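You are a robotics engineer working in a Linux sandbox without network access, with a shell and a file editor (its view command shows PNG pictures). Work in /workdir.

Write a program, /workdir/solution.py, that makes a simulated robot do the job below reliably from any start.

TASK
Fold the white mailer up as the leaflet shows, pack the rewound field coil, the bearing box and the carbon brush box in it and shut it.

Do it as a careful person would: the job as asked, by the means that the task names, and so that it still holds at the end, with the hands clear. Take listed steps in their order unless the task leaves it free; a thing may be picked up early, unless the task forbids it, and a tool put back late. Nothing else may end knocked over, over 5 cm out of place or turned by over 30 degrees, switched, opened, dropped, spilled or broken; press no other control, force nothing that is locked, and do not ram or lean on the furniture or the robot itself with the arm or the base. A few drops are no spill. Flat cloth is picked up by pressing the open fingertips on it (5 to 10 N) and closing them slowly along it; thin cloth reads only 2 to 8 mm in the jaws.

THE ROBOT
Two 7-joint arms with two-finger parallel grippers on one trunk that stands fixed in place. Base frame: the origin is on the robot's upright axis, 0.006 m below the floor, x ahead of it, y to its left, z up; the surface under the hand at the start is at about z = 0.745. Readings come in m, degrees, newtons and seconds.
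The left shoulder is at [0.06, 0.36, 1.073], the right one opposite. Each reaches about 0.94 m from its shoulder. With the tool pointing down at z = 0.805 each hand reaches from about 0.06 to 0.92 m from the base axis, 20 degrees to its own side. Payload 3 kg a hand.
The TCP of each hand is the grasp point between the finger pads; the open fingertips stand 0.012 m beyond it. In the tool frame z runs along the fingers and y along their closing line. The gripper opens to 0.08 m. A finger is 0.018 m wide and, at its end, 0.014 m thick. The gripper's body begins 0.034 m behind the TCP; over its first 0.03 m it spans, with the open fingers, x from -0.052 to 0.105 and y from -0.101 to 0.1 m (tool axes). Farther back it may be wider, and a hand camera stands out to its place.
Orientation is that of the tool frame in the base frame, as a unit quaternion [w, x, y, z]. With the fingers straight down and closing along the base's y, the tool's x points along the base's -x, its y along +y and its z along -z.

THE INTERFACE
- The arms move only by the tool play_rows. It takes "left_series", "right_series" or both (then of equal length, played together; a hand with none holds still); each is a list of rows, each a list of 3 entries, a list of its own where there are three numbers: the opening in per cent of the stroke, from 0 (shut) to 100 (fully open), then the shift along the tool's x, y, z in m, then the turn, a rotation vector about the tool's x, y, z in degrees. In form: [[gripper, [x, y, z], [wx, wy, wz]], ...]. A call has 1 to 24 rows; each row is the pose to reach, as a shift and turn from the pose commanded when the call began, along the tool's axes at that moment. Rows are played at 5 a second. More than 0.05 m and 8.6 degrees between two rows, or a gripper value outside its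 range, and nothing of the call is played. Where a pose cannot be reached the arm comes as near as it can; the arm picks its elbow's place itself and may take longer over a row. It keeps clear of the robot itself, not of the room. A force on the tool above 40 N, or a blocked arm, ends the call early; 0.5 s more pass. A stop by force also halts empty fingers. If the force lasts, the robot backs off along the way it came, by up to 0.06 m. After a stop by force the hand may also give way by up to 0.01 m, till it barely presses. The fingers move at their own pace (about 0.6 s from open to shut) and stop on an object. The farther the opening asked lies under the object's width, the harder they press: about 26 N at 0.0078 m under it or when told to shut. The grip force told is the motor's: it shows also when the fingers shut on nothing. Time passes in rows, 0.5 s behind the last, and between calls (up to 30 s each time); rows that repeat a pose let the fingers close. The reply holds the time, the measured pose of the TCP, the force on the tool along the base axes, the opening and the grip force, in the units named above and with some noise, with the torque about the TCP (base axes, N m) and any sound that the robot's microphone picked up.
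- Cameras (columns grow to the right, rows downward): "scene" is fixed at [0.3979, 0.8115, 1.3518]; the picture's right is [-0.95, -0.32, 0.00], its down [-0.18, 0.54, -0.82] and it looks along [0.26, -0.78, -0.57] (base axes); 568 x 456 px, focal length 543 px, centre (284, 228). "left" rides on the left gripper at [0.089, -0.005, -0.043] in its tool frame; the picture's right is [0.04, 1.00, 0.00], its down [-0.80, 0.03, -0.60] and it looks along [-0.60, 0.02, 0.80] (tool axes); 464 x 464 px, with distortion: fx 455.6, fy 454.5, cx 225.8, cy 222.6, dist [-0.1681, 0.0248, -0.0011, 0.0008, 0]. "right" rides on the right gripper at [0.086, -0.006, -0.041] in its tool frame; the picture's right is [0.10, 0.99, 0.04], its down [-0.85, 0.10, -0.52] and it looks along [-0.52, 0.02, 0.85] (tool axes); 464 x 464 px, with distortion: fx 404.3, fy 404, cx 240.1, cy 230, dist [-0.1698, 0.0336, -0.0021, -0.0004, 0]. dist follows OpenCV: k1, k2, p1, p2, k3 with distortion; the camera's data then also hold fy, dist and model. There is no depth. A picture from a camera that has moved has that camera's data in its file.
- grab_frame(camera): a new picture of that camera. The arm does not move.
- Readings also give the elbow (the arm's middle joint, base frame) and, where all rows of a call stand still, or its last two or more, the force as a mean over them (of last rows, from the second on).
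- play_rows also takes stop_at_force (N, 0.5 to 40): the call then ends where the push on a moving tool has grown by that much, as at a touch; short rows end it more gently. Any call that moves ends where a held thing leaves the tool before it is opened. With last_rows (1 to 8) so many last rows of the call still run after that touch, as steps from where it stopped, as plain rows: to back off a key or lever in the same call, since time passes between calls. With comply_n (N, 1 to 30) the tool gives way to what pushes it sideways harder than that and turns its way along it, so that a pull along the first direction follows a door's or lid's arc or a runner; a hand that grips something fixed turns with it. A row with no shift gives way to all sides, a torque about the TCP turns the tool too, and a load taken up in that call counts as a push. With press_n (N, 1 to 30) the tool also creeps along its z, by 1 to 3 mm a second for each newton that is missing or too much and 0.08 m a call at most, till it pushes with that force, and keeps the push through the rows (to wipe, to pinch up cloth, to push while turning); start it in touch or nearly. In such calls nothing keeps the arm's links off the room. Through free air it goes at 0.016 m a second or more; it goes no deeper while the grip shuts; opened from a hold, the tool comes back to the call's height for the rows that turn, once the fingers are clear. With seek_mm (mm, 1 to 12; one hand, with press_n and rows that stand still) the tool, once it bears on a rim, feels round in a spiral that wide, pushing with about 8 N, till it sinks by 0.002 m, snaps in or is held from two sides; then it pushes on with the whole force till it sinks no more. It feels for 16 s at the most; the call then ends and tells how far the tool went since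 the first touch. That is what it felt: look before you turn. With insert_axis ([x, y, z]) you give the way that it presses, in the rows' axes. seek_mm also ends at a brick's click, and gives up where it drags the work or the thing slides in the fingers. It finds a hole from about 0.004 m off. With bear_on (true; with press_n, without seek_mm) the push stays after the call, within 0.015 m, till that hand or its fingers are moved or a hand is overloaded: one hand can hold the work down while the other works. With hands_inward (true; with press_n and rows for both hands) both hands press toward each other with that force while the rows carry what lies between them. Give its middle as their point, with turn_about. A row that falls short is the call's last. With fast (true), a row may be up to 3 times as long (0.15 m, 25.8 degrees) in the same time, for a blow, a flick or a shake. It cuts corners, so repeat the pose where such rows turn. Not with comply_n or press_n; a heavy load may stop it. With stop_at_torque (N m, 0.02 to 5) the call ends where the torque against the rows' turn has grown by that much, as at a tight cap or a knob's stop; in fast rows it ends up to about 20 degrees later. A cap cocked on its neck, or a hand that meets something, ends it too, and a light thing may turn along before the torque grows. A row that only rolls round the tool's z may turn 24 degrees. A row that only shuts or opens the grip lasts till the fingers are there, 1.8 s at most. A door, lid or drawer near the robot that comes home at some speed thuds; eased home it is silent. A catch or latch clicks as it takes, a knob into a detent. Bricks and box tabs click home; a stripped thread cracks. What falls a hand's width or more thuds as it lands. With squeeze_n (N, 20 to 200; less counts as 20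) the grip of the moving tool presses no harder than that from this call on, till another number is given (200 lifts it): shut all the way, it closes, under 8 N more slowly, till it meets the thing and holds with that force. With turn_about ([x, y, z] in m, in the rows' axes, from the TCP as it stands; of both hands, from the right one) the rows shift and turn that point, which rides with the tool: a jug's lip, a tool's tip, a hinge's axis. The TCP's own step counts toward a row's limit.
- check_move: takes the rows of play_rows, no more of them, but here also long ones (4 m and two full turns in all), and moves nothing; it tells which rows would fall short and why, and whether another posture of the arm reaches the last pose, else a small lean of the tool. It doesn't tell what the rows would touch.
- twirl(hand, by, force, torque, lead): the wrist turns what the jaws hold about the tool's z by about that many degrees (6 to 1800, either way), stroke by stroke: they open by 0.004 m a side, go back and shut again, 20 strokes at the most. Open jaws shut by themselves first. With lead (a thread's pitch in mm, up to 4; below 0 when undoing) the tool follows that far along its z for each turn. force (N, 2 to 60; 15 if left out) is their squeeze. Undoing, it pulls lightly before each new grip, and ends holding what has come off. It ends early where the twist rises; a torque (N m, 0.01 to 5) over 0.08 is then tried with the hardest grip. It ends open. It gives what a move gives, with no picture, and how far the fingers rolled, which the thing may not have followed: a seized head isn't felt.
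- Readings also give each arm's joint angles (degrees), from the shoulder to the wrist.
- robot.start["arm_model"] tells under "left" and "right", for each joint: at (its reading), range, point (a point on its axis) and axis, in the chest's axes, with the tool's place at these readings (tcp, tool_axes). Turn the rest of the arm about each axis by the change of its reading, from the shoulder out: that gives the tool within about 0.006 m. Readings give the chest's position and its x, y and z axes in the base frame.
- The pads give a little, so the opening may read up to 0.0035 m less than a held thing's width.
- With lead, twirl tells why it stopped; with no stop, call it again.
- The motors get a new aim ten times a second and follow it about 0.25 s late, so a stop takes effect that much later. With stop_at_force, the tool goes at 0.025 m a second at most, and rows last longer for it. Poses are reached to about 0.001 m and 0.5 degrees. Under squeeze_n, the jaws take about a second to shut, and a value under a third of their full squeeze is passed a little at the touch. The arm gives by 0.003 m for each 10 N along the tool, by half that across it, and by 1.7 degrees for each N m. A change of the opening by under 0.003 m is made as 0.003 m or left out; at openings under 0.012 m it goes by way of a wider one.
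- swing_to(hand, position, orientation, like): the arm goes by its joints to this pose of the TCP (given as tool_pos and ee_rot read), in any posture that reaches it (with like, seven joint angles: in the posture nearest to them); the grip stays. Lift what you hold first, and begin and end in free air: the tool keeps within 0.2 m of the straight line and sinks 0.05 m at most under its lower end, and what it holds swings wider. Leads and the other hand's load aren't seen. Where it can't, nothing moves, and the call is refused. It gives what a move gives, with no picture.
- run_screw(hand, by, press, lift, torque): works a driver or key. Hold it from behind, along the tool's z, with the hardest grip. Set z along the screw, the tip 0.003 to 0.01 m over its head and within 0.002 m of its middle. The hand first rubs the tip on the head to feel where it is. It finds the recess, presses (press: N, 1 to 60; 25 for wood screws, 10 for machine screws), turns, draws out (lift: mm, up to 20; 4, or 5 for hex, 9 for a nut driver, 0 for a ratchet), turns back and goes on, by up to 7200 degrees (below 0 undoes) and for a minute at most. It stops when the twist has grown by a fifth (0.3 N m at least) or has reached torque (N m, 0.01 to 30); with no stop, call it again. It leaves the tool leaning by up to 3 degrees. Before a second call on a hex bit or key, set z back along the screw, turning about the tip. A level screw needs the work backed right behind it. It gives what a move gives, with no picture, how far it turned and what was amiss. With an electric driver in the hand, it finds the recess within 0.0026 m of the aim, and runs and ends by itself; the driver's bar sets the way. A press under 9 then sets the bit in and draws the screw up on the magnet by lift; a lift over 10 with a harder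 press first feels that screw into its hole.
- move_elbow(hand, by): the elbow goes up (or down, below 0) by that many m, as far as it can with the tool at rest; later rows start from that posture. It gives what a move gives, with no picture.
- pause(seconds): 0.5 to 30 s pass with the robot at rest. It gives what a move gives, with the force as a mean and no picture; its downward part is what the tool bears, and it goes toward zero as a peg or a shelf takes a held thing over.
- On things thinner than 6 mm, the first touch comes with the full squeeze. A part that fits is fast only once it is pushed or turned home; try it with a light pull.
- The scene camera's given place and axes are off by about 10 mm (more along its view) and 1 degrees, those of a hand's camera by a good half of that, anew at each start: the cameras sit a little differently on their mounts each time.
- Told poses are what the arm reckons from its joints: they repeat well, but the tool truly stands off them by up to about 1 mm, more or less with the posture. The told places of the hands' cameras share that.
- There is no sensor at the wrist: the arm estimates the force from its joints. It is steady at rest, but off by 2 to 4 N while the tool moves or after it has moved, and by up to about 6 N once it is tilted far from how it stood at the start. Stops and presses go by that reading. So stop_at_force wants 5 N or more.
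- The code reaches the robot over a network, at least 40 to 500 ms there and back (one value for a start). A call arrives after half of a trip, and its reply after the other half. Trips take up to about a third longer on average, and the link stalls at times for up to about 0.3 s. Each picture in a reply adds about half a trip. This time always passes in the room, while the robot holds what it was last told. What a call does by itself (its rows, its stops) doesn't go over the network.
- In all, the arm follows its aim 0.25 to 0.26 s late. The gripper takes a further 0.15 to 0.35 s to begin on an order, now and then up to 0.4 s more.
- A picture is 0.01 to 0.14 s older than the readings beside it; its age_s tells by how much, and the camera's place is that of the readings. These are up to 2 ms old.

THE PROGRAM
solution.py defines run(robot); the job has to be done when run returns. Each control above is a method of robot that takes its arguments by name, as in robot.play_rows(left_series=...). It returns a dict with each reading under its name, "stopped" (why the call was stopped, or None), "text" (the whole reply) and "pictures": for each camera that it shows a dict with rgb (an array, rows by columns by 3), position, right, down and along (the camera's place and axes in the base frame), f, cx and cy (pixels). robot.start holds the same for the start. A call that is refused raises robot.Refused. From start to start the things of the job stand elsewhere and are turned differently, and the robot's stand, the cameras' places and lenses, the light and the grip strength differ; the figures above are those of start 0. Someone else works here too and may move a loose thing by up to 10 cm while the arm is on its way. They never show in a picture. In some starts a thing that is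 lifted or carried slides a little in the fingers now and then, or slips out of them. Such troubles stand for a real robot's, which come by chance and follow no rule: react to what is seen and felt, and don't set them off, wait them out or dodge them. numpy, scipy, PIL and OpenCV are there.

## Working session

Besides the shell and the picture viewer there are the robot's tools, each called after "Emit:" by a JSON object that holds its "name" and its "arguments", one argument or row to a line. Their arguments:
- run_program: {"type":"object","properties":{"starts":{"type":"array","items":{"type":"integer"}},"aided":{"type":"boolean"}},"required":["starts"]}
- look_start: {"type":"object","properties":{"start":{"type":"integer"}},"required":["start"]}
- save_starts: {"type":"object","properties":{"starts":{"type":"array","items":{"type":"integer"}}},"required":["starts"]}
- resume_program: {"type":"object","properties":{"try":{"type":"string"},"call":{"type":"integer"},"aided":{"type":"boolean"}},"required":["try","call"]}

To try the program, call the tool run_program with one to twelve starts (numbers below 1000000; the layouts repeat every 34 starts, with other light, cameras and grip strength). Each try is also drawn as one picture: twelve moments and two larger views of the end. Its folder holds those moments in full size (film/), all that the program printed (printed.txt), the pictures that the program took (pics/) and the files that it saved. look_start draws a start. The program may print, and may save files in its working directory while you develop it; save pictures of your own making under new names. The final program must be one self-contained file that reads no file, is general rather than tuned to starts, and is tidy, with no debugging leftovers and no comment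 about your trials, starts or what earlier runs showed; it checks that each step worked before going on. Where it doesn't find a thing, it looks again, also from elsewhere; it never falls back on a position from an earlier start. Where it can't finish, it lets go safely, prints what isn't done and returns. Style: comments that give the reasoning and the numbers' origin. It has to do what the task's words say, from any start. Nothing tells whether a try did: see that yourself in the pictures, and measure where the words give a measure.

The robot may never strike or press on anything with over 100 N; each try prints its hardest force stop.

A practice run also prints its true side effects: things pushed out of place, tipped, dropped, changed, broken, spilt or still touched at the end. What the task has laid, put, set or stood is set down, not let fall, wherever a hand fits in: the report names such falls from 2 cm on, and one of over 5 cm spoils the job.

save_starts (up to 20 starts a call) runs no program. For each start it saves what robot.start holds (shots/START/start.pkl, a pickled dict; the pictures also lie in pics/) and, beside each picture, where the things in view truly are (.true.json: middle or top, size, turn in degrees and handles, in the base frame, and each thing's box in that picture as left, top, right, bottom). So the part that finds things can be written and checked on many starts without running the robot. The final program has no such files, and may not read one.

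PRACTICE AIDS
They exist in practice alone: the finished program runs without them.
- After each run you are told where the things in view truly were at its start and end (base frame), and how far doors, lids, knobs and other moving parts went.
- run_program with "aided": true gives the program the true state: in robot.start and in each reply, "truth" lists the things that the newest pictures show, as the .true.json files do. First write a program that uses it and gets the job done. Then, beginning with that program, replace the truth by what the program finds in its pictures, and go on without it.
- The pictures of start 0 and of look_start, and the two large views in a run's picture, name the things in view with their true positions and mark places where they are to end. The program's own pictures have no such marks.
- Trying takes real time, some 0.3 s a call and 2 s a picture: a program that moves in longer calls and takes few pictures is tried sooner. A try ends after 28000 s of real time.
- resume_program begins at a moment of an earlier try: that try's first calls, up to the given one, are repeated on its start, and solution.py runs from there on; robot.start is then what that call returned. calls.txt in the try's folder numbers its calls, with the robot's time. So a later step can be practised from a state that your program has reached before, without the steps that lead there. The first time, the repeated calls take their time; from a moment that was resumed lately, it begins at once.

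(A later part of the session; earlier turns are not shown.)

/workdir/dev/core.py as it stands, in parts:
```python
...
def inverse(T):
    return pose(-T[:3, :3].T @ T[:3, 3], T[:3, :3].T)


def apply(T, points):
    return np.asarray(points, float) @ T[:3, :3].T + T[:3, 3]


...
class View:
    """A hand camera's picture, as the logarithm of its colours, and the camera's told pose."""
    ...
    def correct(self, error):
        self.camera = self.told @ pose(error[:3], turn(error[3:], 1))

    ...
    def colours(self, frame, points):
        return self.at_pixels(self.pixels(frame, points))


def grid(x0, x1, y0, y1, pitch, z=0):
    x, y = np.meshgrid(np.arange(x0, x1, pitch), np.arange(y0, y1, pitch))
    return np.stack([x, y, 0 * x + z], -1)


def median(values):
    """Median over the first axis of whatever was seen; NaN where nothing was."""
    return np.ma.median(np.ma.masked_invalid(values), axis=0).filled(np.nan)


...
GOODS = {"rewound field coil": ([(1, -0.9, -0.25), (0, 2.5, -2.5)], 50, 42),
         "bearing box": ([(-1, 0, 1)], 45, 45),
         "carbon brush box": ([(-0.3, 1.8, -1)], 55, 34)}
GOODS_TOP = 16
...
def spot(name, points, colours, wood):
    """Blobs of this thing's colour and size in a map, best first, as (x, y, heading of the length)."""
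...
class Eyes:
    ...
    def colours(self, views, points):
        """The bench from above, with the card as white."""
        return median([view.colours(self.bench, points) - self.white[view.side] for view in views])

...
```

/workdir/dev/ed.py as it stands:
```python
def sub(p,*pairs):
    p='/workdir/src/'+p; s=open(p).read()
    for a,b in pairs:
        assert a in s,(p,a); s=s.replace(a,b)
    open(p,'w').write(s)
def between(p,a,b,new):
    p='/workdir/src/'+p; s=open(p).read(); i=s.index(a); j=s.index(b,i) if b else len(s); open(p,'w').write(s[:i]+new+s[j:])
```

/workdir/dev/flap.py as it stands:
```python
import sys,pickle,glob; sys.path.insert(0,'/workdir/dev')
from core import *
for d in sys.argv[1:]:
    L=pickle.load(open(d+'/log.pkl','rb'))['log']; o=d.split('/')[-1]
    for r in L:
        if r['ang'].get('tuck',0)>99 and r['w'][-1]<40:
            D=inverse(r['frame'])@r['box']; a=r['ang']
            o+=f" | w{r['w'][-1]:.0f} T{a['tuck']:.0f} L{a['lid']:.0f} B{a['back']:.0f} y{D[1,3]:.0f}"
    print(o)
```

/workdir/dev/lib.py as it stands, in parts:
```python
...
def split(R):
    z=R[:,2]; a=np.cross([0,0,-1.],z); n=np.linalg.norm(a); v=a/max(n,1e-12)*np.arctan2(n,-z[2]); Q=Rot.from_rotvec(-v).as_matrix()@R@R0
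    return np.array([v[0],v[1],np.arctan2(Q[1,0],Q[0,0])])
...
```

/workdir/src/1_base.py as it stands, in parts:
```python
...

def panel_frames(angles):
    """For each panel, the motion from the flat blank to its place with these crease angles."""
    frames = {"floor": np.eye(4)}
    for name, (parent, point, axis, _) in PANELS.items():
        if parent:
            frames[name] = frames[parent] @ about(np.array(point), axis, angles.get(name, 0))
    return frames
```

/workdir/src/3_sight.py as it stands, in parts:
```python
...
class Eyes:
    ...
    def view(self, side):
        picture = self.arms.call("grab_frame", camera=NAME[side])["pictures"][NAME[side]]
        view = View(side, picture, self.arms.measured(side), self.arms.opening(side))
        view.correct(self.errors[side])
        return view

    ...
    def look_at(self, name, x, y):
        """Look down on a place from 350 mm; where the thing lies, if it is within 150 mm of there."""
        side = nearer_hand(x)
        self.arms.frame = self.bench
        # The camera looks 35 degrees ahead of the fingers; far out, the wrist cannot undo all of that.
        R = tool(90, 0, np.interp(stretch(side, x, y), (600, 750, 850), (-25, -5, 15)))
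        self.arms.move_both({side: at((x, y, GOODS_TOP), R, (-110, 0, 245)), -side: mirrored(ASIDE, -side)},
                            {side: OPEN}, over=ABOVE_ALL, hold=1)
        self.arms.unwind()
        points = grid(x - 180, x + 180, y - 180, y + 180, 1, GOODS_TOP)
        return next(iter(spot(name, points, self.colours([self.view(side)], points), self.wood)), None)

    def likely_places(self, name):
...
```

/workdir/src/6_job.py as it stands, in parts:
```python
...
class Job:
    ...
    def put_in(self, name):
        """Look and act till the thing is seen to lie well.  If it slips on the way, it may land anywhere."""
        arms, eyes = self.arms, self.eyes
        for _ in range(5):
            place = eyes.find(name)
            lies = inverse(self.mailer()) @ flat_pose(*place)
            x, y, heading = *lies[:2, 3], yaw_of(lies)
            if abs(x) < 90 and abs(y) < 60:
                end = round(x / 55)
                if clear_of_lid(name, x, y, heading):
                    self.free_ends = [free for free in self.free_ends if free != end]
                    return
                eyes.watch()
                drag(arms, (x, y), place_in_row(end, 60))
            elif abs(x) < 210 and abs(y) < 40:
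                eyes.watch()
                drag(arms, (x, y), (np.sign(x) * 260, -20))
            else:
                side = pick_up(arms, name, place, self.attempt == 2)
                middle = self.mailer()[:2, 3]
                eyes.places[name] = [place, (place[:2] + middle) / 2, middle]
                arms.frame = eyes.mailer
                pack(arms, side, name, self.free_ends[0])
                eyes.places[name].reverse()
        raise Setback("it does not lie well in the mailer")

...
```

Emit:
{"name": "run_program", "arguments": {
  "starts": [20,21,22,42,51],
  "aided": true
}}

```text
start 20: the program ran to its end; ended at 727 s after 355 calls; force stops 0; side effects: none; picture: runs/087_start20/film.png
truly, at the start (base frame, m): white mailer middle [0.485, 0.092, 0.736], turned -100.0 degrees; rewound field coil middle [0.63, -0.118, 0.743], turned -57.0 degrees; white mailer inside top [0.489, 0.091, 0.738], turned -100.0 degrees; bearing box middle [0.573, 0.459, 0.743], turned -61.0 degrees; carbon brush box middle [0.59, -0.205, 0.744], turned -155.0 degrees; white mailer left inner wall middle [0.52, 0.288, 0.736], turned to 0.0 degrees (shut 90.0, open 0.0); white mailer left wall top middle [0.514, 0.254, 0.736], turned to 0.0 degrees (shut 90.0, open 0.0); white mailer right lid wing middle [0.648, -0.049, 0.736], turned to 0.0 degrees (shut 90.0, open 0.0); white mailer left outer wall middle [0.508, 0.22, 0.736], turned to 0.0 degrees (shut 90.0, open 0.0); white mailer left back ear middle [0.597, 0.196, 0.736], turned to 0.0 degrees (shut 90.0, open 0.0); white mailer right back ear middle [0.554, -0.045, 0.736], turned to 0.0 degrees (shut 90.0, open 0.0); white mailer right inner wall middle [0.45, -0.104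, 0.736], turned to 0.0 degrees (shut 90.0, open 0.0); white mailer left front ear middle [0.416, 0.228, 0.736], turned to -0.0 degrees (shut 90.0, open 0.0); white mailer right wall top middle [0.456, -0.071, 0.736], turned to 0.0 degrees (shut 90.0, open 0.0); white mailer left lid wing middle [0.687, 0.168, 0.736], turned to 0.0 degrees (shut 90.0, open 0.0); white mailer right outer wall middle [0.462, -0.036, 0.736], turned to 0.0 degrees (shut 90.0, open 0.0)
truly, at the end (base frame, m): white mailer right wall top middle [0.507, -0.093, 0.799], turned to 89.8 degrees (shut 90.0, open 0.0); white mailer left wall top middle [0.501, 0.098, 0.799], turned to 90.0 degrees (shut 90.0, open 0.0); white mailer left lid wing middle [0.502, 0.089, 0.773], turned to 92.8 degrees (shut 90.0, open 0.0); white mailer right lid wing middle [0.507, -0.079, 0.774], turned to 102.8 degrees (shut 90.0, open 0.0); white mailer right outer wall middle [0.507, -0.096, 0.768], turned to 89.6 degrees (shut 90.0, open 0.0); white mailer left outer wall middle [0.501, 0.101, 0.768], turned to 89.6 degrees (shut 90.0, open 0.0); white mailer right inner wall middle [0.507, -0.089, 0.768], turned to 89.5 degrees (shut 90.0, open 0.0); white mailer left inner wall middle [0.501, 0.094, 0.768], turned to 89.4 degrees (shut 90.0, open 0.0); white mailer lid middle [0.504, 0.003, 0.797], turned to 91.0 degrees (shut 90.0, open 0.0); white mailer front wall middle [0.442, 0.001, 0.767], turned to 89.2 degrees (shut 90.0, open 0.0); white mailer tuck flap middle [0.445, 0.001, 0.766], turned to 88.6 degrees (shut 90.0, open 0.0); white mailer back wall middle [0.565, 0.004, 0.768], turned to 91.2 degrees (shut 90.0, open 0.0)
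truly, parts that move: white mailer left inner wall turns from 90 (shut) to 0 (open) degrees: 0 at the start, 0 to 108.7 on the way, 89.4 at the end; white mailer left wall top turns from 90 (shut) to 0 (open) degrees: 0 at the start, -0.1 to 99.4 on the way, 90 at the end; white mailer right lid wing turns from 90 (shut) to 0 (open) degrees: 0 at the start, -0.5 to 172 on the way, 102.8 at the end; white mailer left outer wall turns from 90 (shut) to 0 (open) degrees: 0 at the start, -0.9 to 90.4 on the way, 89.6 at the end; white mailer left back ear turns from 90 (shut) to 0 (open) degrees: 0 at the start, 0 to 161.6 on the way, 89.6 at the end; white mailer right back ear turns from 90 (shut) to 0 (open) degrees: 0 at the start, -0.2 to 126.7 on the way, 89.6 at the end; white mailer right inner wall turns from 90 (shut) to 0 (open) degrees: 0 at the start, 0 to 106.7 on the way, 89.5 at the end; white mailer left front ear turns from 90 (shut) to 0 (open) degrees: -0 at the start, -0.8 to 160.5 on the way, 89.5 at the end
The mailer is folded, packed and shut.

start 21: the program ran to its end; ended at 775 s after 333 calls; force stops 0; side effects: none; picture: runs/087_start21/film.png
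truly, at the start (base frame, m): white mailer middle [0.529, 0.145, 0.751], turned -123.0 degrees; rewound field coil middle [0.653, -0.119, 0.758], turned 55.0 degrees; white mailer inside top [0.533, 0.142, 0.752], turned -123.0 degrees; bearing box middle [0.718, 0.428, 0.758], turned -138.0 degrees; carbon brush box middle [0.46, -0.213, 0.758], turned -63.0 degrees; white mailer right lid wing middle [0.624, -0.049, 0.751], turned to 0.0 degrees (shut 90.0, open 0.0); white mailer left front ear middle [0.519, 0.297, 0.751], turned to -0.0 degrees (shut 90.0, open 0.0); white mailer left wall top middle [0.619, 0.283, 0.751], turned to 0.0 degrees (shut 90.0, open 0.0); white mailer left inner wall middle [0.638, 0.311, 0.751], turned to 0.0 degrees (shut 90.0, open 0.0); white mailer left outer wall middle [0.6, 0.253, 0.751], turned to 0.0 degrees (shut 90.0, open 0.0); white mailer right back ear middle [0.539, -0.008, 0.751], turned to 0.0 degrees (shut 90.0, open 0.0); white mailer tuck flap middle [0.757, -0.004, 0.751], turned to -0.0 degrees (shut 90.0, open 0.0); white mailer left back ear middle [0.673, 0.197, 0.751], turned to 0.0 degrees (shut 90.0, open 0.0); white mailer front wall middle [0.451, 0.195, 0.751], turned to 0.0 degrees (shut 90.0, open 0.0); white mailer lid middle [0.684, 0.044, 0.751], turned to -0.0 degrees (shut 90.0, open 0.0); scrap tray middle [0.741, -0.484, 0.761], turned -35.0 degrees
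truly, at the end (base frame, m): white mailer left wall top middle [0.498, 0.102, 0.814], turned to 89.9 degrees (shut 90.0, open 0.0); white mailer right wall top middle [0.499, -0.088, 0.814], turned to 90.3 degrees (shut 90.0, open 0.0); white mailer left lid wing middle [0.498, 0.093, 0.788], turned to 93.2 degrees (shut 90.0, open 0.0); white mailer right lid wing middle [0.499, -0.074, 0.789], turned to 103.0 degrees (shut 90.0, open 0.0); white mailer left outer wall middle [0.498, 0.106, 0.782], turned to 89.6 degrees (shut 90.0, open 0.0); white mailer right outer wall middle [0.499, -0.091, 0.782], turned to 89.6 degrees (shut 90.0, open 0.0); white mailer left inner wall middle [0.498, 0.099, 0.783], turned to 89.4 degrees (shut 90.0, open 0.0); white mailer right inner wall middle [0.499, -0.084, 0.783], turned to 89.1 degrees (shut 90.0, open 0.0); white mailer lid middle [0.499, 0.007, 0.811], turned to 91.0 degrees (shut 90.0, open 0.0); white mailer front wall middle [0.436, 0.007, 0.782], turned to 89.2 degrees (shut 90.0, open 0.0); white mailer tuck flap middle [0.439, 0.007, 0.781], turned to 88.6 degrees (shut 90.0, open 0.0); white mailer back wall middle [0.559, 0.008, 0.782], turned to 91.2 degrees (shut 90.0, open 0.0)
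truly, parts that move: white mailer right lid wing turns from 90 (shut) to 0 (open) degrees: 0 at the start, -0.4 to 172 on the way, 103 at the end; white mailer left front ear turns from 90 (shut) to 0 (open) degrees: -0 at the start, -0.2 to 160.3 on the way, 89.5 at the end; white mailer left wall top turns from 90 (shut) to 0 (open) degrees: 0 at the start, -0.1 to 99.4 on the way, 89.9 at the end; white mailer left inner wall turns from 90 (shut) to 0 (open) degrees: 0 at the start, 0 to 106 on the way, 89.4 at the end; white mailer left outer wall turns from 90 (shut) to 0 (open) degrees: 0 at the start, -1.9 to 90.4 on the way, 89.6 at the end; white mailer right back ear turns from 90 (shut) to 0 (open) degrees: 0 at the start, -0.6 to 138.2 on the way, 89.6 at the end; white mailer tuck flap turns from 90 (shut) to 0 (open) degrees: -0 at the start, -0.8 to 114.5 on the way, 88.6 at the end; white mailer left back ear turns from 90 (shut) to 0 (open) degrees: 0 at the start, 0 to 162 on the way, 89.5 at the end
The mailer is folded, packed and shut.

start 22: the program ran to its end; ended at 761 s after 334 calls; force stops 1, the hardest at 40 N; side effects: none; picture: runs/087_start22/film.png
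truly, at the start (base frame, m): white mailer middle [0.492, 0.17, 0.733], turned -69.0 degrees; rewound field coil middle [0.451, -0.122, 0.739], turned -60.0 degrees; white mailer inside top [0.495, 0.171, 0.734], turned -69.0 degrees; bearing box middle [0.737, -0.124, 0.739], turned -69.0 degrees; carbon brush box middle [0.484, 0.518, 0.74], turned 111.0 degrees; white mailer left inner wall middle [0.42, 0.356, 0.733], turned to -0.0 degrees (shut 90.0, open 0.0); white mailer left wall top middle [0.433, 0.324, 0.733], turned to -0.0 degrees (shut 90.0, open 0.0); white mailer left outer wall middle [0.445, 0.291, 0.733], turned to 0.0 degrees (shut 90.0, open 0.0); white mailer left back ear middle [0.533, 0.317, 0.733], turned to -0.0 degrees (shut 90.0, open 0.0); white mailer left front ear middle [0.362, 0.251, 0.733], turned to -0.0 degrees (shut 90.0, open 0.0); white mailer right inner wall middle [0.563, -0.016, 0.733], turned to -0.0 degrees (shut 90.0, open 0.0); white mailer right wall top middle [0.551, 0.016, 0.733], turned to -0.0 degrees (shut 90.0, open 0.0); white mailer left lid wing middle [0.625, 0.34, 0.733], turned to -0.0 degrees (shut 90.0, open 0.0); white mailer right outer wall middle [0.538, 0.049, 0.733], turned to 0.0 degrees (shut 90.0, open 0.0); white mailer back wall middle [0.579, 0.203, 0.733], turned to 0.0 degrees (shut 90.0, open 0.0); white mailer right back ear middle [0.621, 0.089, 0.733], turned to -0.0 degrees (shut 90.0, open 0.0)
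truly, at the end (base frame, m): white mailer left wall top middle [0.486, 0.097, 0.796], turned to 90.0 degrees (shut 90.0, open 0.0); white mailer right wall top middle [0.492, -0.093, 0.796], turned to 88.6 degrees (shut 90.0, open 0.0); white mailer left lid wing middle [0.486, 0.088, 0.77], turned to 92.5 degrees (shut 90.0, open 0.0); white mailer left outer wall middle [0.485, 0.1, 0.764], turned to 89.6 degrees (shut 90.0, open 0.0); white mailer left inner wall middle [0.486, 0.093, 0.765], turned to 89.4 degrees (shut 90.0, open 0.0); white mailer right lid wing middle [0.492, -0.08, 0.77], turned to 102.9 degrees (shut 90.0, open 0.0); white mailer right outer wall middle [0.492, -0.097, 0.764], turned to 89.6 degrees (shut 90.0, open 0.0); white mailer right inner wall middle [0.492, -0.09, 0.765], turned to 90.8 degrees (shut 90.0, open 0.0); white mailer lid middle [0.489, 0.002, 0.793], turned to 91.0 degrees (shut 90.0, open 0.0); white mailer front wall middle [0.427, 0.0, 0.764], turned to 89.2 degrees (shut 90.0, open 0.0); white mailer tuck flap middle [0.43, 0.0, 0.763], turned to 88.6 degrees (shut 90.0, open 0.0); white mailer back wall middle [0.55, 0.004, 0.764], turned to 91.2 degrees (shut 90.0, open 0.0)
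truly, parts that move: white mailer left inner wall turns from 90 (shut) to 0 (open) degrees: -0 at the start, -0 to 104.8 on the way, 89.4 at the end; white mailer left wall top turns from 90 (shut) to 0 (open) degrees: -0 at the start, -0.2 to 99.4 on the way, 90 at the end; white mailer left outer wall turns from 90 (shut) to 0 (open) degrees: 0 at the start, -1.8 to 90.4 on the way, 89.6 at the end; white mailer left back ear turns from 90 (shut) to 0 (open) degrees: -0 at the start, -0 to 162.2 on the way, 89.6 at the end; white mailer left front ear turns from 90 (shut) to 0 (open) degrees: -0 at the start, -0.4 to 160.8 on the way, 89.5 at the end; white mailer right inner wall turns from 90 (shut) to 0 (open) degrees: -0 at the start, -0.1 to 109.9 on the way, 90.8 at the end; white mailer right wall top turns from 90 (shut) to 0 (open) degrees: -0 at the start, -0.1 to 99.3 on the way, 88.6 at the end; white mailer left lid wing turns from 90 (shut) to 0 (open) degrees: -0 at the start, -0 to 172 on the way, 92.5 at the end
The mailer is folded, packed and shut.

start 42: the program ran to its end; ended at 706 s after 340 calls; force stops 0; side effects: none; picture: runs/087_start42/film.png
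truly, at the start (base frame, m): white mailer middle [0.574, 0.043, 0.734], turned -103.0 degrees; rewound field coil middle [0.67, -0.11, 0.744], turned -164.0 degrees; white mailer inside top [0.578, 0.042, 0.736], turned -103.0 degrees; bearing box middle [0.513, 0.492, 0.741], turned 34.0 degrees; carbon brush box middle [0.474, -0.086, 0.744], turned 90.0 degrees; white mailer right back ear middle [0.637, -0.097, 0.734], turned to -0.0 degrees (shut 90.0, open 0.0); white mailer right lid wing middle [0.731, -0.106, 0.734], turned to -0.0 degrees (shut 90.0, open 0.0); white mailer right wall top middle [0.538, -0.118, 0.734], turned to 0.0 degrees (shut 90.0, open 0.0); white mailer right inner wall middle [0.531, -0.152, 0.734], turned to 0.0 degrees (shut 90.0, open 0.0); white mailer right outer wall middle [0.546, -0.084, 0.734], turned to -0.0 degrees (shut 90.0, open 0.0); white mailer left inner wall middle [0.618, 0.237, 0.734], turned to -0.0 degrees (shut 90.0, open 0.0); white mailer left wall top middle [0.61, 0.204, 0.734], turned to -0.0 degrees (shut 90.0, open 0.0); white mailer back wall middle [0.665, 0.022, 0.734], turned to -0.0 degrees (shut 90.0, open 0.0); white mailer left front ear middle [0.512, 0.182, 0.734], turned to -0.0 degrees (shut 90.0, open 0.0); white mailer lid middle [0.754, 0.002, 0.734], turned to 0.0 degrees (shut 90.0, open 0.0); white mailer left outer wall middle [0.603, 0.17, 0.734], turned to -0.0 degrees (shut 90.0, open 0.0)
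truly, at the end (base frame, m): white mailer left wall top middle [0.523, 0.1, 0.797], turned to 90.1 degrees (shut 90.0, open 0.0); white mailer right wall top middle [0.53, -0.09, 0.797], turned to 88.5 degrees (shut 90.0, open 0.0); white mailer left lid wing middle [0.524, 0.091, 0.771], turned to 92.6 degrees (shut 90.0, open 0.0); white mailer right lid wing middle [0.53, -0.077, 0.772], turned to 102.7 degrees (shut 90.0, open 0.0); white mailer left outer wall middle [0.523, 0.104, 0.766], turned to 89.6 degrees (shut 90.0, open 0.0); white mailer right outer wall middle [0.531, -0.093, 0.766], turned to 89.6 degrees (shut 90.0, open 0.0); white mailer left inner wall middle [0.523, 0.096, 0.766], turned to 89.2 degrees (shut 90.0, open 0.0); white mailer right inner wall middle [0.53, -0.086, 0.766], turned to 90.9 degrees (shut 90.0, open 0.0); white mailer lid middle [0.527, 0.005, 0.795], turned to 91.1 degrees (shut 90.0, open 0.0); white mailer front wall middle [0.465, 0.003, 0.765], turned to 89.2 degrees (shut 90.0, open 0.0); white mailer tuck flap middle [0.468, 0.003, 0.764], turned to 88.5 degrees (shut 90.0, open 0.0); white mailer back wall middle [0.588, 0.007, 0.766], turned to 91.1 degrees (shut 90.0, open 0.0)
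truly, parts that move: white mailer right back ear turns from 90 (shut) to 0 (open) degrees: -0 at the start, -0.2 to 136.5 on the way, 89.6 at the end; white mailer right lid wing turns from 90 (shut) to 0 (open) degrees: -0 at the start, -0.5 to 172 on the way, 102.7 at the end; white mailer right wall top turns from 90 (shut) to 0 (open) degrees: 0 at the start, -0.1 to 99.3 on the way, 88.5 at the end; white mailer right inner wall turns from 90 (shut) to 0 (open) degrees: 0 at the start, 0 to 109.7 on the way, 90.9 at the end; white mailer right outer wall turns from 90 (shut) to 0 (open) degrees: -0 at the start, -0.4 to 91.6 on the way, 89.6 at the end; white mailer left inner wall turns from 90 (shut) to 0 (open) degrees: -0 at the start, -0 to 105.1 on the way, 89.2 at the end; white mailer left wall top turns from 90 (shut) to 0 (open) degrees: -0 at the start, -0.2 to 99.3 on the way, 90.1 at the end; white mailer back wall turns from 90 (shut) to 0 (open) degrees: -0 at the start, -0 to 91.2 on the way, 91.1 at the end
While packing the carbon brush box: a finger came down on something at the carbon brush box
The mailer is folded, packed and shut.

start 51: the program ran to its end; ended at 703 s after 337 calls; force stops 0; side effects: none; picture: runs/087_start51/film.png
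truly, at the start (base frame, m): white mailer middle [0.546, -0.037, 0.749], turned -116.0 degrees; rewound field coil middle [0.524, -0.319, 0.756], turned -150.0 degrees; white mailer inside top [0.55, -0.038, 0.751], turned -116.0 degrees; bearing box middle [0.701, -0.191, 0.759], turned -16.0 degrees; carbon brush box middle [0.682, 0.349, 0.757], turned 78.0 degrees; white mailer right wall top middle [0.474, -0.185, 0.749], turned to -0.0 degrees (shut 90.0, open 0.0); white mailer right inner wall middle [0.459, -0.215, 0.749], turned to 0.0 degrees (shut 90.0, open 0.0); white mailer right outer wall middle [0.489, -0.153, 0.749], turned to 0.0 degrees (shut 90.0, open 0.0); white mailer right back ear middle [0.575, -0.187, 0.749], turned to 0.0 degrees (shut 90.0, open 0.0); white mailer right front ear middle [0.41, -0.106, 0.749], turned to 0.0 degrees (shut 90.0, open 0.0); white mailer right lid wing middle [0.664, -0.217, 0.749], turned to 0.0 degrees (shut 90.0, open 0.0); white mailer back wall middle [0.63, -0.078, 0.749], turned to -0.0 degrees (shut 90.0, open 0.0); white mailer front wall middle [0.463, 0.004, 0.749], turned to 0.0 degrees (shut 90.0, open 0.0); white mailer lid middle [0.712, -0.118, 0.749], turned to 0.0 degrees (shut 90.0, open 0.0); white mailer left inner wall middle [0.634, 0.142, 0.749], turned to -0.0 degrees (shut 90.0, open 0.0); white mailer left wall top middle [0.619, 0.112, 0.749], turned to -0.0 degrees (shut 90.0, open 0.0)
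truly, at the end (base frame, m): white mailer right wall top middle [0.508, -0.091, 0.812], turned to 88.5 degrees (shut 90.0, open 0.0); white mailer left wall top middle [0.505, 0.099, 0.812], turned to 90.5 degrees (shut 90.0, open 0.0); white mailer left lid wing middle [0.505, 0.09, 0.786], turned to 92.7 degrees (shut 90.0, open 0.0); white mailer right lid wing middle [0.508, -0.078, 0.787], turned to 102.7 degrees (shut 90.0, open 0.0); white mailer right outer wall middle [0.508, -0.094, 0.781], turned to 89.6 degrees (shut 90.0, open 0.0); white mailer left outer wall middle [0.505, 0.103, 0.781], turned to 89.6 degrees (shut 90.0, open 0.0); white mailer right inner wall middle [0.508, -0.087, 0.781], turned to 90.8 degrees (shut 90.0, open 0.0); white mailer left inner wall middle [0.505, 0.096, 0.781], turned to 88.8 degrees (shut 90.0, open 0.0); white mailer lid middle [0.507, 0.004, 0.81], turned to 91.2 degrees (shut 90.0, open 0.0); white mailer front wall middle [0.444, 0.003, 0.78], turned to 89.3 degrees (shut 90.0, open 0.0); white mailer tuck flap middle [0.448, 0.003, 0.779], turned to 88.4 degrees (shut 90.0, open 0.0); white mailer back wall middle [0.567, 0.005, 0.781], turned to 91.0 degrees (shut 90.0, open 0.0)
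truly, parts that move: white mailer right wall top turns from 90 (shut) to 0 (open) degrees: -0 at the start, -0.1 to 99.4 on the way, 88.5 at the end; white mailer right inner wall turns from 90 (shut) to 0 (open) degrees: 0 at the start, 0 to 109.4 on the way, 90.8 at the end; white mailer right outer wall turns from 90 (shut) to 0 (open) degrees: 0 at the start, -0.3 to 92.9 on the way, 89.6 at the end; white mailer right back ear turns from 90 (shut) to 0 (open) degrees: 0 at the start, -0.5 to 137.3 on the way, 89.6 at the end; white mailer right front ear turns from 90 (shut) to 0 (open) degrees: 0 at the start, 0 to 142.2 on the way, 89.5 at the end; white mailer right lid wing turns from 90 (shut) to 0 (open) degrees: 0 at the start, -0.8 to 172 on the way, 102.7 at the end; white mailer back wall turns from 90 (shut) to 0 (open) degrees: -0 at the start, -0 to 91.2 on the way, 91 at the end; white mailer front wall turns from 90 (shut) to 0 (open) degrees: 0 at the start, 0 to 133.8 on the way, 89.3 at the end
While packing the carbon brush box: the left hand does not hold the carbon brush box
The mailer is folded, packed and shut.
```

```bash
cd /workdir; grep -B3 -A4 "passed its limit" runs/087_start22/out.txt | cut -c1-220; echo; grep -B5 -A14 "^## While" runs/087_start42/out.txt | grep -v let_go| cut -c1-200; echo;  grep -B7 -A14 "^## While" runs/087_start51/out.txt | grep -v let_go | cut -c1-200; grep -h "look" runs/087*/out.txt | grep "^==" | cut -d' ' -f4- | paste -sd'|'; python3 dev/flap.py runs/087* | awk -F'|' '{print $1,$NF}'
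```

```text
49 slide_blank:73 L[-370,510,0 F0,-2,6 g0.0/30N] 
50 slide_blank:73 L[-370,510,0 F0,-1,1 g0.0/30N] 
51 slide_blank:77 L[-371,510,1 F-1,0,-1 g0.0/31N] 
   ! 52 {'stopped': 'stopped in row 10 (right hand): the force on the tool passed its limit at 40 N (the readings are from after the stop); the commanded pose is now the measured one'}
52 slide_blank:73 R[33,471,0 F1,1,1 g9.9] 
53 slide_blank:73 R[33,471,0 F2,0,6 g0.0] 
54 slide_blank:73 R[33,471,0 F1,1,1 g0.0] 
55 slide_blank:77 R[32,471,1 F1,0,1 g0.0] 

== 272 look box -51,522,4 err 1,1,-0d
273 look_at:84 L[-419,397,318 F0,1,-1 g79.7] R[418,485,274 F0,-2,-1 g79.9] 
== 274 look brush 417,490,90 err -1,0,0d
275 pick_up:95 R[417,489,29 F1,-1,0 g60.0] 
276 pick_up:96 R[417,489,18 F1,-2,1 g60.0] 
## While packing the carbon brush box: a finger came down on something at the carbon brush box
283 look_at:84 L[-420,400,318 F0,0,0 g79.7] R[416,488,273 F0,-2,-1 g79.9] 
== 284 look brush 471,471,86 err -1,1,-0d
285 pick_up:95 R[470,470,29 F0,-1,-1 g60.0] 
286 pick_up:96 R[470,471,6 F-1,-3,0 g60.0] 
287 pick_up:98 R[470,471,6 F1,-2,0 g32.4/18N] 
288 pick_up:0 R[470,471,44 F1,-3,-3 g32.4/17N] 
290 pack:39 R[-3,-3,96 F2,-1,-1 g32.4/17N] 
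291 set_down:8 R[-3,-2,36 F1,-2,0 g32.4/18N] 

266 look_at:84 L[-4,506,274 F0,0,1 g79.9] R[420,398,317 F-1,0,1 g53.6] 
== 267 look box -53,506,2 err 0,0,-1d
268 look_at:84 L[-349,667,274 F0,0,0 g79.9] R[420,398,317 F0,0,2 g53.6] 
== 269 look brush -349,680,168 err 0,-2,-0d
270 pick_up:95 L[-350,680,29 F0,0,0 g59.9] 
271 pick_up:96 L[-349,681,7 F0,0,0 g59.9] 
272 pick_up:98 L[-349,681,7 F0,0,0 g0.0/16N] 
## While packing the carbon brush box: the left hand does not hold the carbon brush box
   ~ 279 left 33,-47,-38,151,-29,71,15 > -6,-37,-3,153,-2,64,-8 0.1,-0.2,-0.4
280 look_at:84 L[-350,667,274 F1,0,-1 g79.9] R[420,400,318 F0,1,1 g79.5] 
== 281 look brush -411,659,163 err 1,-1,-1d
282 pick_up:95 L[-413,659,30 F0,0,0 g59.9] 
283 pick_up:96 L[-413,659,8 F0,0,0 g59.9] 
284 pick_up:98 L[-413,659,8 F0,-1,0 g34.8/22N] 
285 pick_up:0 L[-412,658,46 F0,0,-1 g34.8/22N] 
287 pack:39 L[-3,-2,97 F1,0,-1 g34.8/22N] 
field 115,629,34 err -3,-1,1d|box -458,574,118 err 1,1,-1d|brush 202,590,115 err -3,0,-0d|field 332,700,90 err 0,-2,0d|field 40,506,90 err 0,2,-3d|box -458,575,118 err 1,2,-1d|box -48,501,2 err 2,2,0d|brush 410,589,90 err -1,0,0d|brush None|brush None|brush None|brush None|brush -6,508,90 err 0,6,-3d|field 116,652,146 err -3,-1,1d|box -426,716,133 err 2,-2,1d|brush 211,460,27 err -2,0,-0d|field 414,564,90 err 0,0,0d|field 37,498,93 err 1,-1,-1d|box -426,716,43 err 2,-2,1d|box -52,495,94 err 2,0,-0d|brush 416,462,90 err 0,0,0d|brush -7,497,94 err 1,1,-0d|field 122,449,32 err 0,-2,2d|box 124,733,111 err 0,-4,-0d|brush -517,482,21 err 1,-2,-0d|field 418,452,90 err 0,-2,0d|field 43,488,90 err 1,-1,-3d|box 468,528,90 err 0,-2,0d|box -48,486,2 err 0,-1,-1d|brush -517,483,20 err 1,-1,-1d|brush -1,489,90 err 0,4,-3d|field 107,671,106 err -3,1,-0d|box -491,513,124 err 1,0,-0d|brush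 83,476,180 err -3,2,0d|field 326,780,90 err -2,-2,0d|field 40,528,94 err 1,-1,1d|box -491,513,124 err 1,0,-0d|box -51,522,4 err 1,1,-0d|brush 417,490,90 err -1,0,0d|brush 471,471,86 err -1,1,-0d|brush -5,525,94 err 2,1,1d|field 316,518,121 err -3,-6,1d|box 188,696,74 err -3,-5,0d|brush -349,679,168 err 0,-3,-0d|field 414,519,90 err -2,-2,-1d|field 39,507,93 err -1,0,0d|box 328,742,90 err -2,-2,0d|box -53,506,2 err 0,0,-1d|brush -349,680,168 err 0,-2,-0d|brush -411,659,163 err 1,-1,-1d|brush -6,507,93 err 0,1,0d
087_start20   w34 T115 L74 B90 y-0
087_start21   w33 T114 L74 B89 y-1
087_start22   w33 T115 L74 B89 y-0
087_start42   w33 T115 L74 B90 y1
087_start51   w33 T115 L75 B89 y-1
```

```bash
cd /workdir && cat > dev/finds.py <<'E'
import sys,pickle,glob; sys.path.insert(0,'/workdir/dev')
import core
from core import *
def load(pats):
    for d in sorted(sum([glob.glob(p) for p in pats],[])):
        try: F=pickle.load(open(d+'/log.pkl','rb'))['finds']
        except Exception: continue
        for name,x,y,args,err,bench,white,wood,t in F:
            v=View(*args); v.correct(err); pts=grid(x-180,x+180,y-180,y+180,1,GOODS_TOP)
            col=median([v.colours(bench,pts)-white[v.side]])
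            yield d.split('/')[-1],name,pts,col,wood,(apply(inverse(bench),np.array(t['centre'])*1000) if t else None),t
if __name__=='__main__':
    ims=[]
    for d,name,pts,col,wood,p,t in load(sys.argv[1:]):
        if 'brush' in name and abs(p[0])<60 and abs(pts[180,180,0])<100:
            lk=np.nan_to_num((col@np.transpose(GOODS[name][0])).min(-1))
            a=np.uint8(np.clip(np.nan_to_num(np.exp(col))*200,0,255))[::-1,:,::-1]
            b=cv2.applyColorMap(np.uint8(np.clip(lk*200,0,255)),cv2.COLORMAP_JET)[::-1]
            ims.append(np.vstack([a[90:270,60:300],b[90:270,60:300]])); print(d,spot(name,pts,col,wood)[:1],np.round(GOODS[name][0]@wood,2))
    cv2.imwrite('/workdir/tmp/a.png',np.hstack(ims[:6]))
E
python3 dev/finds.py 'runs/087*'
```

```text
087_start20 [] [0.23]
087_start20 [] [0.23]
087_start20 [array([ -6. , 507.5,  90. ])] [0.23]
087_start21 [array([ -6.57812214, 497.45153809,  93.81407452])] [0.22]
087_start22 [array([ -1.16650677, 489.45812988,  90.        ])] [0.28]
087_start42 [array([ -5.49496841, 525.4866333 ,  93.81407547])] [0.19]
087_start51 [array([ -6.4317627 , 506.71392822,  93.17983007])] [0.29]
```

View /workdir/tmp/a.png

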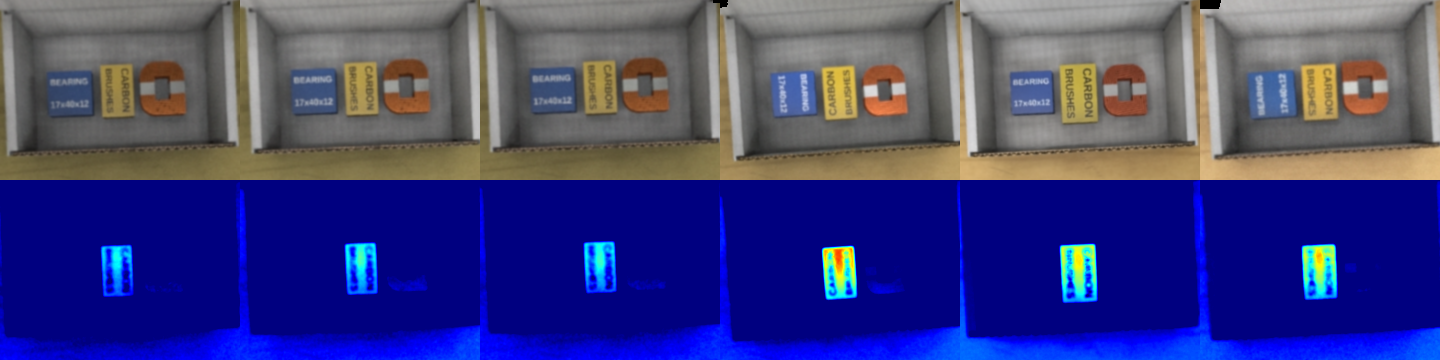

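```bash
cd /workdir && python3 - <<'E'
import sys; sys.path.insert(0,'dev')
from ed import *
sub('3_sight.py',('''        return next(iter(spot(name, points, self.colours([self.view(side)], points), self.wood)), None)
''','''        colours = self.colours([self.view(side)], points)
        shaded = over_floor(apply(inverse(self.mailer) @ self.bench, points)) & np.isfinite(colours[..., 1])
        if shaded.any():
            colours[shaded] -= np.median(colours[shaded, 1])   # as bright as if the floor had full light
        return next(iter(spot(name, points, colours, self.wood)), None)
'''))
sub('1_base.py',('''def panel_frames(angles):''','''def over_floor(points):
    """Which points (mailer frame) are within the walls."""
    return (abs(points[..., :2]) < (90, 60)).all(-1)


def panel_frames(angles):'''))
sub('6_job.py',('if abs(x) < 90 and abs(y) < 60:','if over_floor(lies[:3, 3]):'))
E
./build; python3 - <<'E'
import sys,pickle; sys.path.insert(0,'dev')
from finds import *
for d,name,pts,col,wood,p,t in load(['runs/087*','runs/081*','runs/082*']):
    if abs(p[0])<90 and abs(pts[180,180,0])<100:
        L=pickle.load(open(f'runs/{d}/log.pkl','rb')); M=L['watches'][-1]['after'][0]; bench=L['finds'][0][5]
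        sh=over_floor(apply(inverse(M)@bench,pts))&np.isfinite(col[...,1]); m=np.median(col[sh,1]); col[sh]-=m
        s=spot(name,pts,col,wood); lk=(col@np.transpose(GOODS[name][0])).min(-1); near=np.linalg.norm(pts[...,:2]-p[:2],axis=-1)<18
        print(d,name.split()[1],round(float(m),2),len(s),s and np.round(s[0][:2]-p[:2]),'lk',np.round(np.nanpercentile(lk[near],80),2),'floor',np.round(min(GOODS[name][0]@wood),2))
E
```

```text
081_start12 field -0.49 1 [-0. -0.] lk 0.67 floor 0.23
081_start12 box -0.46 1 [ 1. -0.] lk 0.76 floor -0.4
081_start12 brush -0.51 1 [0. 0.] lk 0.9 floor 0.09
082_start12 field -0.34 1 [-1. -1.] lk 0.71 floor 0.23
082_start12 box -0.5 1 [ 1. -0.] lk 0.75 floor -0.4
082_start12 brush -0.46 1 [-2.  6.] lk 0.91 floor 0.09
082_start12 brush -0.39 1 [-2.  5.] lk 0.89 floor 0.09
082_start12 brush -0.45 1 [-2.  6.] lk 0.91 floor 0.09
082_start12 brush -0.4 1 [-1.  4.] lk 0.89 floor 0.09
087_start20 field -0.64 1 [0. 2.] lk 0.76 floor 0.3
087_start20 box -0.68 1 [2. 2.] lk 0.7 floor -0.6
087_start20 brush -0.81 1 [1. 2.] lk 0.76 floor 0.23
087_start20 brush -0.68 1 [1. 3.] lk 0.76 floor 0.23
087_start20 brush -0.73 1 [0. 4.] lk 0.78 floor 0.23
087_start21 field -0.56 1 [ 1. -1.] lk 0.8 floor 0.33
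087_start21 box -0.64 1 [ 2. -0.] lk 0.87 floor -0.61
087_start21 brush -0.66 1 [1. 0.] lk 1.11 floor 0.22
087_start22 field -0.43 1 [ 1. -1.] lk 0.85 floor 0.37
087_start22 box -0.5 1 [ 0. -1.] lk 0.75 floor -0.7
087_start22 brush -0.52 1 [0. 1.] lk 0.93 floor 0.28
087_start42 brush -0.07 1 [-3.  2.] lk 0.64 floor 0.16
087_start42 field -0.6 1 [ 1. -1.] lk 0.78 floor 0.32
087_start42 box -0.64 1 [1. 1.] lk 0.86 floor -0.56
087_start42 brush -0.66 1 [2. 0.] lk 1.0 floor 0.19
087_start51 field -0.53 1 [-1. -0.] lk 0.92 floor 0.37
087_start51 box -0.65 1 [ 0. -0.] lk 0.87 floor -0.74
087_start51 brush -0.65 1 [-0. -0.] lk 1.25 floor 0.29
```

```bash
cd /workdir && ./full; awk 'length>118{print FILENAME":"FNR": "length}' src/*.py
```

```text
src/4_move.py:24: 120
src/5_fold.py:59: 123
src/5_fold.py:222: 122
src/6_job.py:67: 125
src/6_job.py:177: 127
```

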